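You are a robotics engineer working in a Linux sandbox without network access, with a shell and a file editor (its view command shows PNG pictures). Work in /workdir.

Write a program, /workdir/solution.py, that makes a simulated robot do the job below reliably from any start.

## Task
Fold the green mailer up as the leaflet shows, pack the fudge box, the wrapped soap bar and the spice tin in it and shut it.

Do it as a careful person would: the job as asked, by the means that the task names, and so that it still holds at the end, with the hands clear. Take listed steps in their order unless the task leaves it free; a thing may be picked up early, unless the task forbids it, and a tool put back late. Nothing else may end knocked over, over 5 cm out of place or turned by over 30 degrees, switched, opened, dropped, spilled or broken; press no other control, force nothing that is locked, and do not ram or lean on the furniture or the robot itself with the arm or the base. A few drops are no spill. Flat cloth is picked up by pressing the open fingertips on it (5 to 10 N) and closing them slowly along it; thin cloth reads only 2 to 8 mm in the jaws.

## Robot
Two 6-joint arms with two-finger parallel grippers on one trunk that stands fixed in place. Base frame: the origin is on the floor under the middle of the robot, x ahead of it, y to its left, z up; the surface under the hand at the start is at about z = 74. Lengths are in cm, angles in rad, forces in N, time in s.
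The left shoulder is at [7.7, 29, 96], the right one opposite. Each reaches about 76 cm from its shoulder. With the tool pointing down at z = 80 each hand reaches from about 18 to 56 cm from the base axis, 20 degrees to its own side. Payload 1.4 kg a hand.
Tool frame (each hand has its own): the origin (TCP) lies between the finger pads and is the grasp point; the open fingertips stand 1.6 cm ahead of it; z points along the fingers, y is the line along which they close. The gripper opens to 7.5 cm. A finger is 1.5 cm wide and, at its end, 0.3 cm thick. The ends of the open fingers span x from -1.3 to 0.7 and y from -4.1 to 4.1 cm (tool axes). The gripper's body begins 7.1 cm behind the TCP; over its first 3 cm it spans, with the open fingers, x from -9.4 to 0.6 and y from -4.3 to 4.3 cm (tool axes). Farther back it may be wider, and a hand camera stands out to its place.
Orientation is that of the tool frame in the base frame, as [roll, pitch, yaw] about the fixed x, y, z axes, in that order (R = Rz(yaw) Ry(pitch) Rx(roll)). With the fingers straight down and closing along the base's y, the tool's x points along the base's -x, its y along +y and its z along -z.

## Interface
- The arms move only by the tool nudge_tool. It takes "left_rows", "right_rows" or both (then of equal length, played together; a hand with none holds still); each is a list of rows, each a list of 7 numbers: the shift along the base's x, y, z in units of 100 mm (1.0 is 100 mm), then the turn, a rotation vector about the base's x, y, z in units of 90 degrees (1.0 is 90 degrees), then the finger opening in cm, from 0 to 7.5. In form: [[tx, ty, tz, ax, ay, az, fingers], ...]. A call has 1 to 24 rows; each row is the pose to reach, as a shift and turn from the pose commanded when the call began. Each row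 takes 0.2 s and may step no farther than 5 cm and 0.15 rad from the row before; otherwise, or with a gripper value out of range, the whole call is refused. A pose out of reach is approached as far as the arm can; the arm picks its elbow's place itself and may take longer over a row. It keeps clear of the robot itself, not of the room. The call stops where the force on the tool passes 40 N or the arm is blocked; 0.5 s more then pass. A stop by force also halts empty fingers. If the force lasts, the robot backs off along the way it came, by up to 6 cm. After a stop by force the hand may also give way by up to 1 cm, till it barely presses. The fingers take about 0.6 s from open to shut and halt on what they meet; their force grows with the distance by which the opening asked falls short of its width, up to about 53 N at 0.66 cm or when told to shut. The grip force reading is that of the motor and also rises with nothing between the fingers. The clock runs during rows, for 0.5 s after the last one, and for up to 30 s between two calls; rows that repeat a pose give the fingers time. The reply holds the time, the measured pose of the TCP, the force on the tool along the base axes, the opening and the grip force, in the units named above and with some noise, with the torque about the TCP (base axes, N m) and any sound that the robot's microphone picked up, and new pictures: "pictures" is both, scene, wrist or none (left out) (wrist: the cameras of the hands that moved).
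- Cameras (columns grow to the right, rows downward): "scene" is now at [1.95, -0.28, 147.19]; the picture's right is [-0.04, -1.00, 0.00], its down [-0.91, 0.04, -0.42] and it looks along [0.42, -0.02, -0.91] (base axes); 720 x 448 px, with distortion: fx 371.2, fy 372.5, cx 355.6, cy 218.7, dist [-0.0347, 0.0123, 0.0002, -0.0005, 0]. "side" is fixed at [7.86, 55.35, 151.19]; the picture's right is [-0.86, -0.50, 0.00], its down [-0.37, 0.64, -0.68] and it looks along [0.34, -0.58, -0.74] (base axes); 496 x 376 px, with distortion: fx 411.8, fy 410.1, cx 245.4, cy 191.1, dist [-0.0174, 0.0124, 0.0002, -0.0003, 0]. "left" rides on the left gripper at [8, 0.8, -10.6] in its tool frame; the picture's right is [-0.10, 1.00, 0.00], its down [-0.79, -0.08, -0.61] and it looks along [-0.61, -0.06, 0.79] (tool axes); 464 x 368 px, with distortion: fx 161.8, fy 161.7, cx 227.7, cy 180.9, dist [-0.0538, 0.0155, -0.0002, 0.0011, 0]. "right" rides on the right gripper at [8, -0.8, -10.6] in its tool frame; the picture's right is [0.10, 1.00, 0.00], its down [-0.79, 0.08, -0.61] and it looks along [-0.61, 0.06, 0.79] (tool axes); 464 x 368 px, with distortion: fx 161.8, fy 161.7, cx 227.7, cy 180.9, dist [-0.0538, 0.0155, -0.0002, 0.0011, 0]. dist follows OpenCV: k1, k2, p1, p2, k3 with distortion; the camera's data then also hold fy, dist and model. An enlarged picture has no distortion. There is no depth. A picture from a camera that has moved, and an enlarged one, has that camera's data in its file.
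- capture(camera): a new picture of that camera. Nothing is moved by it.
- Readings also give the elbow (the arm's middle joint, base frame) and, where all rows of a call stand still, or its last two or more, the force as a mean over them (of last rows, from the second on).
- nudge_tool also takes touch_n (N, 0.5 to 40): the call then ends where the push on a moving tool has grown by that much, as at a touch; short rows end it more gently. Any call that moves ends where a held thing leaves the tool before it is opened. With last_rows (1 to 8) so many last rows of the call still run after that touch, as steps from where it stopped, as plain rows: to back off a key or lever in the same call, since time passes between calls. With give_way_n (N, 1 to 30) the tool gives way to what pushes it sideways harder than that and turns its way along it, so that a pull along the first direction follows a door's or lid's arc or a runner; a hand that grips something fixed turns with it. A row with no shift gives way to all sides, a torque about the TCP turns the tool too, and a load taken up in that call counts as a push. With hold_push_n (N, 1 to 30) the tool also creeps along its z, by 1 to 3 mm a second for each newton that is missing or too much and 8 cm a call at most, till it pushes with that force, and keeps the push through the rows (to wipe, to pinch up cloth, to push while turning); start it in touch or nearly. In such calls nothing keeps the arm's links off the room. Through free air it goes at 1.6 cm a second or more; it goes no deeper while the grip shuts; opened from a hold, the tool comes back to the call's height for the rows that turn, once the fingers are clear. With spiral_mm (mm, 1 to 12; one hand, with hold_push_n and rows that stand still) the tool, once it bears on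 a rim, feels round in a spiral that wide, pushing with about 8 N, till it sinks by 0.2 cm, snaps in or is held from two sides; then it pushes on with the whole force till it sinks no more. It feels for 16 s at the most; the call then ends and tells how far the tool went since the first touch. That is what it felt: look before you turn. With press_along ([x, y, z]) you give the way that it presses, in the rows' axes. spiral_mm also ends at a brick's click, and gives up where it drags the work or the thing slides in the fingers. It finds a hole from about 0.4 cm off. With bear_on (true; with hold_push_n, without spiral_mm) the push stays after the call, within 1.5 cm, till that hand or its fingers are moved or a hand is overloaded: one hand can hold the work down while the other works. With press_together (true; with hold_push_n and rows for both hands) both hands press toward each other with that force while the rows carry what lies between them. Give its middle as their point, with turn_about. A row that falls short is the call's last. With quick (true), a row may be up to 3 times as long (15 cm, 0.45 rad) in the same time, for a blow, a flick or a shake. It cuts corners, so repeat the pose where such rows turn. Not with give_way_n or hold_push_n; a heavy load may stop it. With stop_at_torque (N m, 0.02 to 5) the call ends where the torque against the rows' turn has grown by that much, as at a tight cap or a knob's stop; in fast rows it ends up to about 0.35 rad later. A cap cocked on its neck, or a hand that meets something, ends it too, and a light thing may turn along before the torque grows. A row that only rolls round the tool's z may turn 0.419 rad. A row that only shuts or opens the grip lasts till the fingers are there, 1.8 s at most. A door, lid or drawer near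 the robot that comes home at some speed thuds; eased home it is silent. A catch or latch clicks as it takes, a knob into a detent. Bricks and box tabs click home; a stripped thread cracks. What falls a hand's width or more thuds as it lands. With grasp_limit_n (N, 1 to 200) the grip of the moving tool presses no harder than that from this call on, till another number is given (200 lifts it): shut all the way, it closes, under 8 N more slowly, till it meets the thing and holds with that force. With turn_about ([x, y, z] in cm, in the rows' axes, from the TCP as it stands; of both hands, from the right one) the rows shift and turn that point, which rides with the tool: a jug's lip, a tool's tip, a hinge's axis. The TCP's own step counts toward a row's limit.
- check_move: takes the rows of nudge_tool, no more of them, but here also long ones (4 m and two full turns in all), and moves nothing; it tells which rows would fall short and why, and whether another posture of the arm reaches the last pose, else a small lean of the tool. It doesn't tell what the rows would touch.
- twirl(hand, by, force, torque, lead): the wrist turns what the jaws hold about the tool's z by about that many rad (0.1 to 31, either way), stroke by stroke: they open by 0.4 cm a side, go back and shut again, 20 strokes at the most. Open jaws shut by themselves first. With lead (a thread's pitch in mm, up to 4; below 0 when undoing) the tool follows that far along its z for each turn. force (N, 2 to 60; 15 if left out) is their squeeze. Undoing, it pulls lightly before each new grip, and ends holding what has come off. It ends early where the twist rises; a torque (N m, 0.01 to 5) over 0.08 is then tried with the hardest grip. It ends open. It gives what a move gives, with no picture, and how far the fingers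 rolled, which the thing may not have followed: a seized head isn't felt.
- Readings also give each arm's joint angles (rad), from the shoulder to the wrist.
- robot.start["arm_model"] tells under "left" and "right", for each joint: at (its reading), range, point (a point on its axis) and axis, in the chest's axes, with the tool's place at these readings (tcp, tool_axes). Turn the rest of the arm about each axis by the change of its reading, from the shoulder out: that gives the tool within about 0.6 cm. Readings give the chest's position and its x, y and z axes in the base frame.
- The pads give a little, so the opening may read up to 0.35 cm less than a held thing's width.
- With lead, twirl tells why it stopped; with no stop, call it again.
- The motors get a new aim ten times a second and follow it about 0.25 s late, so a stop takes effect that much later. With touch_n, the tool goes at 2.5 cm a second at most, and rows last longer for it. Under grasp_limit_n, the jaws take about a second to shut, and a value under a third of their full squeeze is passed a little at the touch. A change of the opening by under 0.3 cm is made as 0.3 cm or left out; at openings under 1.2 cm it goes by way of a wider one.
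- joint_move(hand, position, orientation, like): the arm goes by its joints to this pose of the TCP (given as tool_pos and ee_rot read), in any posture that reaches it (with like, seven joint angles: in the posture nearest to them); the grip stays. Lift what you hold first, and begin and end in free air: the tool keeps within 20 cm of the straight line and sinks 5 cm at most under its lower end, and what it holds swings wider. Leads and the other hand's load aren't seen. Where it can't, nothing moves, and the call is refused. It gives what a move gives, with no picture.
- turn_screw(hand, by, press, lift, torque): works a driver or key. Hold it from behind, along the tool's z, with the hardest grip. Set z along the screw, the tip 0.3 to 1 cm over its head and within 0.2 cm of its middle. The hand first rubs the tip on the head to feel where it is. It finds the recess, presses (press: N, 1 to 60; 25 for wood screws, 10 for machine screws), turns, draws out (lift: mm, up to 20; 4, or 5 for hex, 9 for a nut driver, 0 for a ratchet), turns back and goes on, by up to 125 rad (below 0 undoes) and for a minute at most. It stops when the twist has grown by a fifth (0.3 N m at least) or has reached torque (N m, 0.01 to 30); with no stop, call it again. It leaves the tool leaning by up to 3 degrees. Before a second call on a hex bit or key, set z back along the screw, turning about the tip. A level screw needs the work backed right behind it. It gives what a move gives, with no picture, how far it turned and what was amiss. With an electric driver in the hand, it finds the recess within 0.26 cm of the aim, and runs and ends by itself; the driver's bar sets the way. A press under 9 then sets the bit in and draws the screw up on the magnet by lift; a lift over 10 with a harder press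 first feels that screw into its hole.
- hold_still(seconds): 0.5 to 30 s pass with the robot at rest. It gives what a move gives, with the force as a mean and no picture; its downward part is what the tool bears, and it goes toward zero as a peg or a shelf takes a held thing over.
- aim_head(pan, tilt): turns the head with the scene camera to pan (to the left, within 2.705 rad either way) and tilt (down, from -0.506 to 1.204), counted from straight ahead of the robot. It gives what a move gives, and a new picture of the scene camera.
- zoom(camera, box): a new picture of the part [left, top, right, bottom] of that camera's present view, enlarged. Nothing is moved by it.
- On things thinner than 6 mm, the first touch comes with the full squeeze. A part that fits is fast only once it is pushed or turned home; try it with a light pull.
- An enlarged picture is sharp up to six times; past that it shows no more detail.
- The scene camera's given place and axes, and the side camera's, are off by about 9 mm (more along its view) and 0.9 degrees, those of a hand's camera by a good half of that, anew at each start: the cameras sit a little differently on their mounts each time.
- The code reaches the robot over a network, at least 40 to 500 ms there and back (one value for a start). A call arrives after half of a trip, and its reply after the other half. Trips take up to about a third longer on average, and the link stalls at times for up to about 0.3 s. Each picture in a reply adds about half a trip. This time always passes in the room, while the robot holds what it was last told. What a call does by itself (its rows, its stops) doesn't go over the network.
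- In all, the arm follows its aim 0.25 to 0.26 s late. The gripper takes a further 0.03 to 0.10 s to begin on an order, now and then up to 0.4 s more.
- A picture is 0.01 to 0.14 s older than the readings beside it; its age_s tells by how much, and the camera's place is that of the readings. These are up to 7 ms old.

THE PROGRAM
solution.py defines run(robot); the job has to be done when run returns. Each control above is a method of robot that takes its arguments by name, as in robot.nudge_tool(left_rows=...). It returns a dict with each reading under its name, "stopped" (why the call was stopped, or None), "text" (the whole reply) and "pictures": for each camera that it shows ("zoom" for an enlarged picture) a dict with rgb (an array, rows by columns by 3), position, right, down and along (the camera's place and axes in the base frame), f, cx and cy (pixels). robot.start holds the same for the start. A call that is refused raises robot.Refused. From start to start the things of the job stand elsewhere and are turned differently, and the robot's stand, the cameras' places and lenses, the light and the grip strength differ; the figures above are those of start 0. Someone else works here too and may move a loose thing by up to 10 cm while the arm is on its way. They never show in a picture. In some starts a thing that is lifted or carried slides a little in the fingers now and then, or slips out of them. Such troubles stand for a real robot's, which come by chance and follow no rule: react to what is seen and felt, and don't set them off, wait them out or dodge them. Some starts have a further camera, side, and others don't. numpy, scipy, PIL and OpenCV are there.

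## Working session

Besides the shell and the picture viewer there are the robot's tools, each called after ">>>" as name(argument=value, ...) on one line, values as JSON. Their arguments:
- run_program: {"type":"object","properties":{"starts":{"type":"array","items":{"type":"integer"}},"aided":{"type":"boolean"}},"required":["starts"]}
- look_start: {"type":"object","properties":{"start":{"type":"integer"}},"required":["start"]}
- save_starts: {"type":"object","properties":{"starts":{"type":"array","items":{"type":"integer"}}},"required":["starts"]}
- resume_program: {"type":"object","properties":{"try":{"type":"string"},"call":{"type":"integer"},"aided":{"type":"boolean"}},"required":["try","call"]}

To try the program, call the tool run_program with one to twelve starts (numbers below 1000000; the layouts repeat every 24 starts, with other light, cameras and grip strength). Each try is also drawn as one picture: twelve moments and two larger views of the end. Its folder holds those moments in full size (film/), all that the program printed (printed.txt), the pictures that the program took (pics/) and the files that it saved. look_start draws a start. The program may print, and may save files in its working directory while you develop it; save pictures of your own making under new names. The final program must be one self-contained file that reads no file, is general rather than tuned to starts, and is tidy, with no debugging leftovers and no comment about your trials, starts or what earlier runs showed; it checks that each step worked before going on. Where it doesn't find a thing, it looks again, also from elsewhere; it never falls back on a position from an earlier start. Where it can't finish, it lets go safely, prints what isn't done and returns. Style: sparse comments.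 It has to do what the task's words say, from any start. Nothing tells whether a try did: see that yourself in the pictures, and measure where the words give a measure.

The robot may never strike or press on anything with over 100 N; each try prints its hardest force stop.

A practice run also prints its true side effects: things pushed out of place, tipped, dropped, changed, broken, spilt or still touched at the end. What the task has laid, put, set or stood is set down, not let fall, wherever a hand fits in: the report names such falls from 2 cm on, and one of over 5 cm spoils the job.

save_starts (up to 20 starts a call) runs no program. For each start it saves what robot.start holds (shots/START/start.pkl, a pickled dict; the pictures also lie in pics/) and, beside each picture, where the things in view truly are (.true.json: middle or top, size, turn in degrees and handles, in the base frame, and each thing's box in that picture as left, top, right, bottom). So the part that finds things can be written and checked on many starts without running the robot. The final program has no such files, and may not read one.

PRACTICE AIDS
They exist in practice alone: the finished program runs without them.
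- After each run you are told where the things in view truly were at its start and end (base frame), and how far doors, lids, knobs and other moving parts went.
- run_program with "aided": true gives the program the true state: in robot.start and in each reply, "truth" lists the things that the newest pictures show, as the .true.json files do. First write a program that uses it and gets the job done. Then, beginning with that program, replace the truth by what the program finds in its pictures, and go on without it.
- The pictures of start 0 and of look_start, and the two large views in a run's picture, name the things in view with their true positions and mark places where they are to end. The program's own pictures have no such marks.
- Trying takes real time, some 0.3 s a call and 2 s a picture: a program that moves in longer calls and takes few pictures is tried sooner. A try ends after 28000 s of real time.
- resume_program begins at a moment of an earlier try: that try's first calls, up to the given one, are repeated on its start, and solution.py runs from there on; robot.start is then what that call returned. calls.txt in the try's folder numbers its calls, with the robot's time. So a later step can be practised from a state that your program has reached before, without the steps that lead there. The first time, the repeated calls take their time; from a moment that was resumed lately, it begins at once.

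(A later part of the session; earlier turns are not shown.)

View /workdir/pics/m.png

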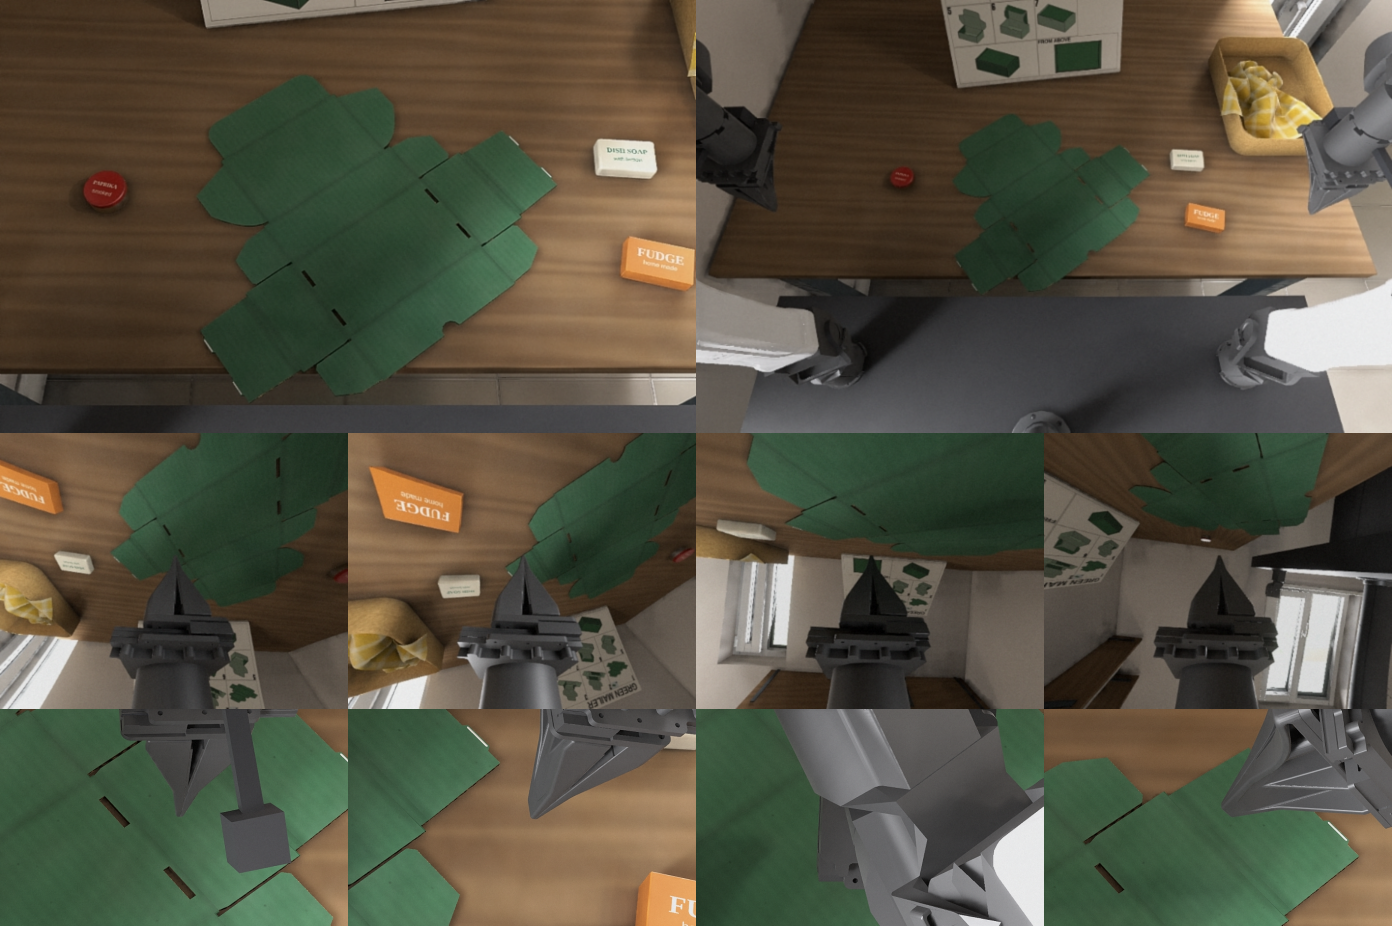

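```bash
cd /workdir && ls && ls dev && wc -l dev/*.py && cat dev/core.py
```

```text
__pycache__
dev
pics
runs
shots
solution.py
start0
core.py
devtools.py
exp01.py
exp02.py
exp03.py
exp04.py
exp05.py
exp06.py
exp07.py
exp08.py
exp09.py
exp10.py
fitk.py
j.py
l.py
l.sh
lib.py
mk.sh
mont.py
plan.py
rect.py
s.sh
steps1.py
t1.py
t2.py
t3.py
t4.py
t5.py
  327 dev/core.py
   97 dev/devtools.py
   17 dev/exp01.py
   20 dev/exp02.py
   33 dev/exp03.py
   17 dev/exp04.py
   16 dev/exp05.py
   22 dev/exp06.py
    5 dev/exp07.py
   18 dev/exp08.py
   26 dev/exp09.py
   25 dev/exp10.py
   22 dev/fitk.py
    5 dev/j.py
   16 dev/l.py
  130 dev/lib.py
   14 dev/mont.py
   93 dev/plan.py
   16 dev/rect.py
  652 dev/steps1.py
   13 dev/t1.py
   11 dev/t2.py
    8 dev/t3.py
   15 dev/t4.py
    7 dev/t5.py
 1625 total
import re
import numpy as np
import cv2
from scipy.spatial.transform import Rotation as Rot

HANDS = ("left", "right")
SIDE = {"left": -1, "right": 1}
OTHER = {"left": "right", "right": "left"}
TABLE = 74.0
rad = np.radians


def A(*a):
    return np.array(a, float)


def unit(v):
    v = np.asarray(v, float)
    return v / np.linalg.norm(v)


def rot(axis, angle):
    return cv2.Rodrigues(unit(axis) * float(angle))[0]


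def rotvec(R):
    return Rot.from_matrix(R).as_rotvec()


def turned(vec):
    return cv2.Rodrigues(np.asarray(vec, float))[0]


def frame(z, x):
    z = unit(z)
    x = np.asarray(x, float)
    x = unit(x - z * (x @ z))
    return np.stack([x, np.cross(z, x), z], 1)


DOWN = frame([0, 0, -1], [-1, 0, 0])
TIP = A(0, 0, 1.6)


class Kinematics:
    USED = [0, 1, 3, 4, 5, 6]

    def __init__(self, model, chest):
        self.at = np.array(model["at"])[self.USED]
        self.range = np.array(model["range"])[self.USED]
        self.point = np.array(model["point"])[self.USED] + chest
        self.axis = np.array([unit(model["axis"][i]) for i in self.USED])
        self.tcp = np.array(model["tcp"]) + chest
        u, _, vt = np.linalg.svd(np.array(model["tool_axes"]).T)
        self.R = u @ vt

    def chain(self, q):
        R, t, points, axes = np.eye(3), np.zeros(3), [], []
        for p, a, d in zip(self.point, self.axis, q - self.at):
            points.append(R @ p + t)
            axes.append(R @ a)
            Ri = turned(a * d)
            t = R @ (p - Ri @ p) + t
            R = R @ Ri
        return R @ self.tcp + t, R @ self.R, np.array(points), np.array(axes)

    def pose(self, q):
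        return self.chain(q)[:2]

    def solve(self, p, R, q):
        for _ in range(50):
            pq, Rq, points, axes = self.chain(q)
            e = np.r_[p - pq, 20 * rotvec(R @ Rq.T)]
            if np.linalg.norm(e) < 3e-3:
                break
            J = np.r_[np.cross(axes, pq - points).T, 20 * axes.T]
            dq = J.T @ np.linalg.solve(J @ J.T + 0.5 * np.eye(6), e)
            dq *= min(1, 0.4 / (np.abs(dq).max() + 1e-9))
            q = np.clip(q + dq, self.range[:, 0] + 0.04, self.range[:, 1] - 0.04)
        return q, np.linalg.norm(e)

    def levers(self, q, at=TIP):
        p, R, points, axes = self.chain(q)
        return np.cross(axes, p + R @ at - points)


class Goal:
    """A pose of the TCP, a finger opening, and the force the fingertips are to exert there."""

    def __init__(self, p, R, grip=None, force=(0, 0, 0), by_joints=False):
        self.p, self.R, self.grip = np.asarray(p, float), R, grip
        self.force, self.by_joints = np.asarray(force, float), by_joints


class Arm:
    """Turns wanted poses into commands that allow for the joints' friction and softness."""
    BAND = A(0.005, 0.017, 0.014, 0.018, 0.018, 0.015)
    STIFF = A(80, 80, 80, 10, 10, 10)

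    def __init__(self, hand, start):
        self.hand = hand
        self.kin = Kinematics(start["arm_model"][hand], np.array(start["chest position"]))
        self.read(start)
        self.grip, self.contact = self.width, TIP
        self.rebase()

    def read(self, reply):
        h = self.hand
        self.p = np.array(reply[h + "_tool_pos"], float)
        self.R = Rot.from_euler("xyz", reply[h + "_ee_rot"]).as_matrix()
        self.q = self.kin.solve(self.p, self.R, np.array(reply[h + "_joint angles"])[Kinematics.USED])[0]
        self.width = reply[h + "_grip_width"]
        self.felt = np.array(reply[h + "_wrist_force"], float)

    def rebase(self):
        self.sent = (self.p, self.R)
        self.want, self.lead, self.force = self.q, np.zeros(6), np.zeros(3)

    @property
    def tip(self):
        return self.p + self.R @ TIP

    def path(self, goal, q, force, speed):
        p, R = self.kin.pose(q)
        if goal.by_joints:
            q1, miss = self.kin.solve(goal.p, goal.R, q)
            probe = [self.kin.pose(q + (q1 - q) * s)[0] for s in np.linspace(0, 1, 7)]
            length = np.linalg.norm(np.diff(probe, axis=0), axis=1).sum()
            n = int(max(length / speed, np.abs(q1 - q).max() / 0.08)) + 1
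            qs = [q + (q1 - q) * (i + 1) / n for i in range(n)]
        else:
            turn = rotvec(goal.R @ R.T)
            n = int(max(np.linalg.norm(goal.p - p) / speed, np.linalg.norm(turn) / 0.08,
                        np.linalg.norm(goal.force - force) / 4)) + 1
            qs, miss = [], 0
            for s in np.arange(1, n + 1) / n:
                q, e = self.kin.solve(p + (goal.p - p) * s, turned(turn * s) @ R, q)
                qs.append(q)
                miss = max(miss, e)
        if miss > 0.5: print("  IK miss", self.hand, round(miss, 2), goal.p, qs[-1])  # DEV
        return np.array([np.r_[q, force + (goal.force - force) * (i + 1) / len(qs)] for i, q in enumerate(qs)])

    def command(self, q, force, grip):
        self.lead = np.clip(self.lead + (q - self.want) * 4, -np.maximum(self.BAND, -self.lead),
                            np.maximum(self.BAND, self.lead))
        self.want, self.force, self.grip = q, force, grip
        aim = q + self.lead + self.kin.levers(q, self.contact) @ force / 100 / self.STIFF
        return self.kin.pose(np.clip(aim, self.kin.range[:, 0] + 0.01, self.kin.range[:, 1] - 0.01)) + (grip,)

    @property
    def exerted(self):
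        """The force that the fingertips exert, judged by how far they fall short."""
        p, R = self.kin.pose(self.want)
        levers = self.kin.levers(self.q)
        return self.force + np.linalg.solve(levers.T / self.STIFF @ levers / 100, p + R @ TIP - self.tip)

    def correct(self):
        error = self.want - self.q
        held = self.kin.solve(*self.sent, self.q)[0] - self.q
        way = np.sign(error)
        self.lead = np.where(np.abs(error) > 0.002, way * np.clip(held * way, 0.85 * self.BAND, 0.05), held - error)
        return self.command(self.want, self.force, self.grip)


class Body:
    def __init__(self, robot):
        self.robot = robot
        self.reply = robot.start
        self.arm = {h: Arm(h, robot.start) for h in HANDS}

    def take(self, reply):
        self.reply = reply
        for arm in self.arm.values():
            arm.read(reply)
        return reply

    def move(self, speed=2.5, rest=0, **ways):
        """Runs each hand through its goals; the hands reach their n-th goals together."""
        options = {k: ways.pop(k) for k in list(ways) if k not in HANDS}
        rows = {h: [] for h in ways}
        for i in range(max(map(len, ways.values()))):
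            goals = {h: w[min(i, len(w) - 1)] for h, w in ways.items()}
            parts = {}
            for h, goal in goals.items():
                arm = self.arm[h]
                parts[h] = np.vstack([np.r_[arm.want, arm.force], arm.path(goal, arm.want, arm.force, speed)])
            n = max(len(part) for part in parts.values()) - 1
            for h, part in parts.items():
                arm = self.arm[h]
                grips = np.linspace(arm.grip, arm.grip if goals[h].grip is None else goals[h].grip, n + 1)[1:]
                for s, grip in zip(np.arange(1, n + 1) / n * (len(part) - 1), grips):
                    k = min(int(s), len(part) - 2)
                    state = part[k] + (part[k + 1] - part[k]) * (s - k)
                    rows[h].append(arm.command(state[:6], state[6:], grip))
        return self.send({h: r + r[-1:] * rest for h, r in rows.items()}, **options)

    def settle(self, *hands, within=0.15, tries=2):
        for _ in range(tries):
            off = [h for h in hands if self.lag(h) > within]
            if not off:
                break
            self.send({h: [self.arm[h].correct()] * 2 for h in off})

    def lag(self, hand):
        arm = self.arm[hand]
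        p, R = arm.kin.pose(arm.want)
        return np.linalg.norm(p + R @ TIP - arm.tip)

    def fingers(self, rest=3, **grips):
        options = {k: grips.pop(k) for k in list(grips) if k not in HANDS}
        for h, grip in grips.items():
            self.arm[h].grip = grip
        return self.send({h: [self.arm[h].sent + (grip,)] * rest for h, grip in grips.items()}, **options)

    def send(self, rows, carrying=False, **options):
        """Plays the rows; False if they were cut short. Card that brushes both fingers does not count as a load."""
        while any(rows.values()):
            rows = self.split(rows)
            args = dict(options)
            for h, seq in rows.items():
                p0, R0 = self.arm[h].sent
                args[h + "_rows"] = [[*map(float, (p - p0) / 10), *map(float, rotvec(R @ R0.T) / (np.pi / 2)), float(g)]
                                     for p, R, g in seq[:24]]
                self.arm[h].sent = seq[:24][-1][:2]
            reply = self.take(self.robot.nudge_tool(**args))
            played = 24
            lost = re.search(r"stopped in row (\d+).*left the tool", reply["text"])
            short = [h for h in rows if h + " hand out of reach" in reply["text"]]
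            if lost and not carrying:
                played = int(lost.group(1)) - 1
                for h, arm in self.arm.items():
                    rows.setdefault(h, [arm.sent + (arm.grip,)] * max(map(len, rows.values())))
                    arm.sent = (arm.p, arm.R)
            elif reply["stopped"] or short:
                for h in (HANDS if reply["stopped"] else short):
                    self.arm[h].rebase()
                return False
            rows = {h: seq[played:] for h, seq in rows.items()}
        return True

    def split(self, rows):
        out = {h: [] for h in rows}
        last = {h: self.arm[h].sent for h in rows}
        for step in zip(*rows.values()):
            step = dict(zip(rows, step))
            turn = {h: rotvec(step[h][1] @ last[h][1].T) for h in rows}
            n = 1 + int(max(max(np.linalg.norm(step[h][0] - last[h][0]) / 4.8, np.linalg.norm(turn[h]) / 0.145) for h in rows))
            for h, (p, R, grip) in step.items():
                p0, R0 = last[h]
                out[h] += [(p0 + (p - p0) * s, turned(turn[h] * s) @ R0, grip) for s in np.arange(1, n + 1) / n]
                last[h] = (p, R)
        return out


# The mailer: u runs along it to the right, v toward the lid, z up. Each panel has its parent,
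# a point and the axis of its crease, and its outline on the flat blank.
CARD = 0.3


def blank_panels():
    notch = [(1.05 * np.cos(a), -11.88 + 1.05 * np.sin(a)) for a in np.linspace(np.pi, 0, 5)]
    corner = [(8.3, 22.8), (8.3, 26.3), (7.8, 27.55), (6.5, 28.1)]
    panels = {
        "base": (None, None, None, [(-9.8, -5.65), (9.8, -5.65), (9.8, 5.65), (-9.8, 5.65)]),
        "front": ("base", (0, -5.65), (-1, 0), [(-9.55, -11.88)] + notch + [(9.55, -11.88), (9.55, -5.65), (-9.55, -5.65)]),
        "back": ("base", (0, 5.65), (1, 0), [(-9.55, 5.65), (9.55, 5.65), (9.55, 11.75), (-9.55, 11.75)]),
        "lid": ("back", (0, 11.75), (1, 0), [(-8.75, 11.75), (8.75, 11.75), (8.75, 22.8), (-8.75, 22.8)]),
        "flap": ("lid", (0, 22.8), (1, 0), corner + [(-u, v) for u, v in corner[::-1]]),
    }
    ear = [(9.5, 6.1), (14.3, 6.1), (14.7, 6.5), (14.7, 10.1), (12.25, 11.5), (9.5, 11.65)]
    sides = {
        "outer": ("base", 9.8, [(9.8, -5.8), (15.93, -5.8), (15.93, 5.8), (9.8, 5.8)]),
        "top": ("outer", 15.93, [(15.93, -5.4), (16.57, -5.4), (16.57, 5.4), (15.93, 5.4)]),
        "inner": ("top", 16.57, [(16.57, -5.4), (22.55, -5.1), (22.55, 5.1), (16.57, 5.4)]),
        "front ear": ("front", 9.5, [(u, -v) for u, v in ear[::-1]]),
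        "back ear": ("back", 9.5, ear),
        "wing": ("lid", 8.73, [(8.73, 11.95), (9.9, 12.2), (11.1, 12.9), (12.5, 14.5), (13.95, 16.8), (13.95, 20.4), (8.73, 22.2)]),
    }
    for h, s in SIDE.items():
        for name, (parent, u, outline) in sides.items():
            parent = parent if parent in ("base", "front", "back", "lid") else h + " " + parent
            panels[h + " " + name] = (parent, (s * u, 0), (0, -s), [(s * a, b) for a, b in outline[::s]])
    return panels


PANELS = blank_panels()
CREASES = [name for name in PANELS if name != "base"]


class Mailer:
    """Where the mailer lies, and how far each crease is folded (degrees)."""

    def __init__(self, origin, R, folds=None):
        self.origin, self.R = np.asarray(origin, float), R
        self.fold = dict.fromkeys(CREASES, 0.0) | dict(folds or {})

    @staticmethod
    def at(x, y, turn=0.0, folds=None):
        return Mailer(A(x, y, TABLE), rot([0, 0, 1], turn - np.pi / 2), folds)

    @property
    def turn(self):
        return np.arctan2(self.R[1, 1], self.R[0, 1])

    def but(self, folds):
        return Mailer(self.origin, self.R, self.fold | folds)

    def point(self, u, v, z=0.0):
        return self.origin + self.R @ A(u, v, z)

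    def placed(self):
        out = {}
        for name, (parent, pivot, axis, _) in PANELS.items():
            if parent is None:
                out[name] = (self.R, self.origin + self.R[:, 2] * CARD / 2)
                continue
            R, t = out[parent]
            Rc, p = turned(A(*axis, 0) * rad(self.fold[name])), A(*pivot, 0)
            out[name] = (R @ Rc, R @ (p - Rc @ p) + t)
        return out

    def goal(self, hand, tip, z, x, grip=None, force=(0, 0, 0), at=TIP, by_joints=False):
        """A goal given for the right hand in the mailer's axes; the left hand gets its mirror image."""
        mirror = A(SIDE[hand], 1, 1)
        R = self.R @ frame(mirror * z, mirror * x)
        at = at * A(1, SIDE[hand], 1)
        return Goal(self.point(*(mirror * tip)) - R @ at, R, grip, self.R @ (mirror * force), by_joints)
```

```bash
cd /workdir && cat dev/devtools.py && cat dev/exp10.py && cat dev/mk.sh && cat dev/s.sh && cat dev/rect.py && cat dev/mont.py
```

```text
import json, pickle, os, builtins
def print(*a, **k):
    with open("log.txt", "a") as f: builtins.print(*a, file=f)
np.set_printoptions(precision=2, suppress=True, linewidth=200)
TRUE = {"front wall": "front", "back wall": "back", "lid": "lid"}
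for _h in HANDS:
    TRUE.update({f"{_h} outer wall": f"{_h} outer", f"{_h} wall top": f"{_h} top", f"{_h} inner wall": f"{_h} inner",
                 f"{_h} front ear": f"{_h} front ear", f"{_h} back ear": f"{_h} back ear", f"{_h} lid wing": f"{_h} wing"})
def short(n): return "".join(w[0] for w in n.split()).upper() if " " in n else n
class Spy:
    """Wraps the robot in development: logs odd reply lines and collects the truth."""
    def __init__(s, robot):
        s.robot = robot; s.start = robot.start; s.Refused = robot.Refused; s.things = {}; s.n = 0; s.t = 0; s.cam = {}; s.fresh = set(); s.log = []
        s.note(robot.start, "start")
    def note(s, r, name):
        s.t = r.get("t", s.t); s.cam.update(r.get("pictures") or {})
        for l in r["text"].split("\n"):
            if not re.match(r"(t:|stops so far|left_|right_|chest|head pan|(left|right) joints allow|[0-9.]+ times|$)", l) and name != "check_move": print(f"  >>[{s.n}]", l[:230])
        s.fresh = set()
        for t in r.get("truth") or []:
            n = t["name"].replace("green mailer ", ""); n = TRUE.get(n, "flap" if "flap" in n else n)
            s.things[n] = t; s.fresh.add(n)
        s.derive()
    def derive(s):
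        T = s.things; F = s.fresh
        if "green mailer" not in F: return
        c = A(*T["green mailer"]["centre"]); a = rad(T["green mailer"]["yaw"])
        vs = [A(*T[f"{h} {n}"]["axis"]) * -SIDE[h] for h in HANDS for n in ("outer", "top", "inner") if f"{h} {n}" in F]
        us = [(A(*T[f"{h} outer"]["pivot"]) - c) * SIDE[h] for h in HANDS if f"{h} outer" in F]
        u = unit(sum(us)) if us else A(np.cos(a), np.sin(a), 0)
        v = unit(sum(vs)) if vs else np.cross([0, 0, 1], u); v = unit(v - u * (u @ v)); w = np.cross(u, v)
        s.R = np.stack([u, v, w], 1); s.c = c
        def ang(part, sign):
            d = [A(*T[f"{h} {part}"]["axis"]) * -SIDE[h] for h in HANDS if f"{h} {part}" in F]
            return np.degrees(np.arctan2(sign * sum(d) @ w, sum(d) @ v)) if d else None
        def put(n, val):
            if n not in F and val is not None: T[n] = dict(now=(val + 60) % 360 - 60); F.add(n)
        put("front", ang("front ear", -1)); put("back", ang("back ear", 1))
        l = ang("wing", 1)
        if l is not None and "back" in T: put("lid", l - T["back"]["now"])
    def __getattr__(s, name):
        f = getattr(s.robot, name)
        def call(*a, **k):
            r = f(*a, **k); s.n += 1; s.note(r, name); return r
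        return call
    def mailer(s):
        t = s.things["green mailer"]; a = rad(t["yaw"] + 90); a = (a + np.pi / 2) % np.pi - np.pi / 2
        return Mailer.at(t["centre"][0], t["centre"][1], a, {n: v["now"] for n, v in s.things.items() if "now" in v})
    def state(s, tag=""):
        t = s.things["green mailer"]
        print(f"[{s.n}] {tag} box {t['centre']} {t['yaw']:.0f} tilt {t['tilt']} | " + " ".join(f"{short(n)}={s.things[n]['now']:.0f}" + ("" if n in s.fresh else "?") for n in CREASES if n in s.things))
    def look(s, P, half, cam="scene"):
        c = s.cam[cam]; d = np.asarray(P) - c["position"]; z = d @ c["along"]
        x = c["cx"] + c["f"] * (d @ c["right"]) / z; y = c["cy"] + c["f"] * (d @ c["down"]) / z
        H, W = c["rgb"].shape[:2]; w = min(W / 2, c["f"] * half / z); hh = w * H / W
        x = np.clip(x, w, W - w); y = np.clip(y, hh, H - hh)
        return s.zoom(camera=cam, box=[int(x - w), int(y - hh), int(x + w), int(y + hh)])
def tips(b, m, hands=HANDS):
    return " ".join(f"{h[0]} {m.R.T @ (b.arm[h].tip - m.origin)} F{m.R.T @ b.arm[h].felt} g{b.arm[h].width:.1f}" for h in hands)
def checkpoint(b, name, extra=None):
    s = b.robot
    st = {k: v for k, v in s.start.items() if k != "pictures"}
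    pickle.dump(dict(n=s.n, start=st, arm={h: {k: v for k, v in vars(a).items() if k != "kin"} for h, a in b.arm.items()}, things=s.things, cam=s.cam, extra=extra, hold=vars(b.hold) if hasattr(b, "hold") else None), open(f"ck_{name}.pkl", "wb"))
    print(f"CHECKPOINT {name} call {s.n}")
def begin(robot, resume=None):
    s = Spy(robot)
    if not resume: return Body(s), s, None
    ck = pickle.load(open("/workdir/runs/%s/ck_%s.pkl" % resume, "rb"))
    s.start = ck["start"]; s.things = ck["things"] | s.things; s.cam = ck["cam"] | s.cam; s.n = ck["n"]
    b = Body(s)
    for h, a in b.arm.items(): vars(a).update(ck["arm"][h])
    if ck.get("hold"): b.hold = Goal(0, 0); vars(b.hold).update(ck["hold"])
    return b, s, ck["extra"]
def see(b, tag, half=30, side=True):
    s = b.robot; m = s.mailer(); P = m.point(0, 4, 3)
    if side and "side" in s.cam: s.look(P, half, "side")
    f = set(s.fresh); s.look(P, half); s.fresh |= f
    s.state(tag); return s.mailer()
LOG = []
_take = Body.take
def _logtake(b, r):
    _take(b, r)
    for h, a in b.arm.items(): LOG.append(dict(h=h, n=b.robot.n, q=a.q, cmd=a.kin.solve(*a.sent, a.q)[0], F=a.felt, M=np.array(r[h + "_moment"]), want=a.want, ff=a.force, lead=a.lead, stop=r["stopped"]))
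    pickle.dump(LOG, open("log.pkl", "wb"))
    return r
Body.take = _logtake
def tips(b, m, hands=HANDS):
    return " ".join(f"{h[0]} {np.round(m.R.T @ (b.arm[h].tip - m.origin), 1)} F{np.round(m.R.T @ b.arm[h].felt)} X{np.round(m.R.T @ b.arm[h].exerted)} g{b.arm[h].width:.1f}" for h in hands)

_send = Body.send
def _strict(b, rows, **k):
    ok = _send(b, rows, **k)
    if not ok and not k.get("touch_n") and not getattr(b, "lenient", 0):
        see(b, "ABORT"); raise RuntimeError("stopped")
    return ok
Body.send = _strict

def run(robot):
    b, s, _ = begin(robot); b.lenient = 1
    data = dict(start={k: v for k, v in robot.start.items() if k != "pictures"}, shots=[])
    b.move(speed=4, **{h: [Goal(A(27, -SIDE[h] * 40, 98), DOWN, 0, by_joints=True)] for h in HANDS})
    r = s.aim_head(pan=0, tilt=1.12); b.take(r); data["scene"] = r["pictures"]["scene"]
    m = s.mailer(); data["things"] = dict(s.things)
    data["zoom"] = s.look(m.point(0, 7, 0), 42)["pictures"]["zoom"]
    c = m.point(0, 3, 0); k = Mailer.at(np.clip(c[0], 36, 43), np.clip(c[1], -4, 4))
    UP = A(0, 0, 1)
    poses = [((10, 0, 10), lean(0), FRONT), ((22, 0, 7), lean(15), FRONT), ((14, -4, 12), tilted(45, 25)[0], FRONT), ((9, 3, 5), tilted(0, 49)[0], FRONT),
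             ((9, -2, 8), tilted(0, 20)[0], OUTWARD), ((5, -6, 5), slant(18, 4), OUTWARD), ((12, 2, 13), lean(55), OUTWARD), ((9, 10, 10), lean(55, -10), FRONT),
             ((8, 3, 13), lean(58), UP), ((3, -3, 14), slant(16, 20), OUTWARD), ((2, -8, 14), slant(10, -10), FRONT), ((20, -8, 16), lean(10), A(-1, -1, 0)),
             ((12, -10, 7), slant(20, 12), A(-1, -0.3, 0)), ((0, 4, 6), lean(30, 40), FRONT), ((16, 0, 18), lean(30), FRONT), ((10, 0, 10), lean(0), FRONT)]
    for h in HANDS:
        for tip, z, x in poses:
            g = k.goal(h, A(*tip), z, x, 0, by_joints=True)
            b.move(speed=4, rest=1, **{h: [raised(g, max(0, 12 - tip[2]), by_joints=True), g]})
            r0 = b.reply; r = s.capture(camera=h)
            z = s.look(b.arm[h].tip, 9)["pictures"]["zoom"]
            data["shots"].append(dict(h=h, q=b.arm[h].q, p=b.arm[h].p, R=b.arm[h].R, pic=r["pictures"][h], zoom=z, lead=b.arm[h].lead, raw=r0[h + "_joint angles"]))
            b.move(speed=4, **{h: [raised(g, max(0, 12 - tip[2]))]})
        b.move(speed=4, **{h: [Goal(A(27, -SIDE[h] * 40, 98), DOWN, 0, by_joints=True)]})
    s.look(m.point(0, 7, 0), 42); data["after"] = dict(s.things)
    pickle.dump(data, open("calib.pkl", "wb"))
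#!/bin/bash
cd /workdir; cat dev/core.py dev/devtools.py dev/steps1.py dev/${1:-exp07}.py > solution.py; python3 -m py_compile solution.py
#!/bin/bash
/workdir/dev/l.sh ${1:-1} 400 | sed -E 's/F\[[^]]*\] //g' | cut -c1-${2:-180}
import numpy as np, cv2, json
def loadcam(fn):
    c=json.load(open(fn[:-4]+'.json'))
    for k in ('position','right','down','along'): c[k]=np.array(c[k],float)
    c['rgb']=cv2.imread(fn)[:,:,::-1].copy(); return c
def proj(c,P):
    d=P-c['position']; z=d@c['along']; x=d@c['right']/z; y=d@c['down']/z
    if c.get('dist') is not None:
        k1,k2,p1,p2,k3=c['dist']; r=x*x+y*y; s=1+k1*r+k2*r*r+k3*r**3
        x,y=x*s+2*p1*x*y+p2*(r+2*x*x), y*s+p1*(r+2*y*y)+2*p2*x*y
    return np.stack([c['cx']+c['f']*x,c['cy']+c.get('fy',c['f'])*y],-1)
def rect(c,O,eu,ev,ur,vr,s):
    u=np.arange(ur[0],ur[1],1/s); v=np.arange(vr[1],vr[0],-1/s)
    P=np.array(O)+u[None,:,None]*np.array(eu)+v[:,None,None]*np.array(ev)
    m=proj(c,P).astype(np.float32)
    return cv2.remap(c['rgb'],m[...,0],m[...,1],cv2.INTER_CUBIC)
import sys
from PIL import Image, ImageDraw
# usage: mont.py out cols width gain files...
out, cols, W, gain = sys.argv[1], int(sys.argv[2]), int(sys.argv[3]), float(sys.argv[4])
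fs = sys.argv[5:]
ims = [Image.open(f).convert('RGB') for f in fs]
ims = [m.resize((W, int(m.size[1] * W / m.size[0])), Image.LANCZOS) for m in ims]
H = max(m.size[1] for m in ims)
o = Image.new('RGB', (cols * W, H * ((len(ims) + cols - 1) // cols)))
for i, m in enumerate(ims):
    m = m.point(lambda v: int(255 * (v / 255) ** (1 / gain)))
    ImageDraw.Draw(m).text((3, 3), fs[i].split('/')[-1][:-4], fill=(255, 255, 0))
    o.paste(m, ((i % cols) * W, (i // cols) * H))
o.save(out)
```

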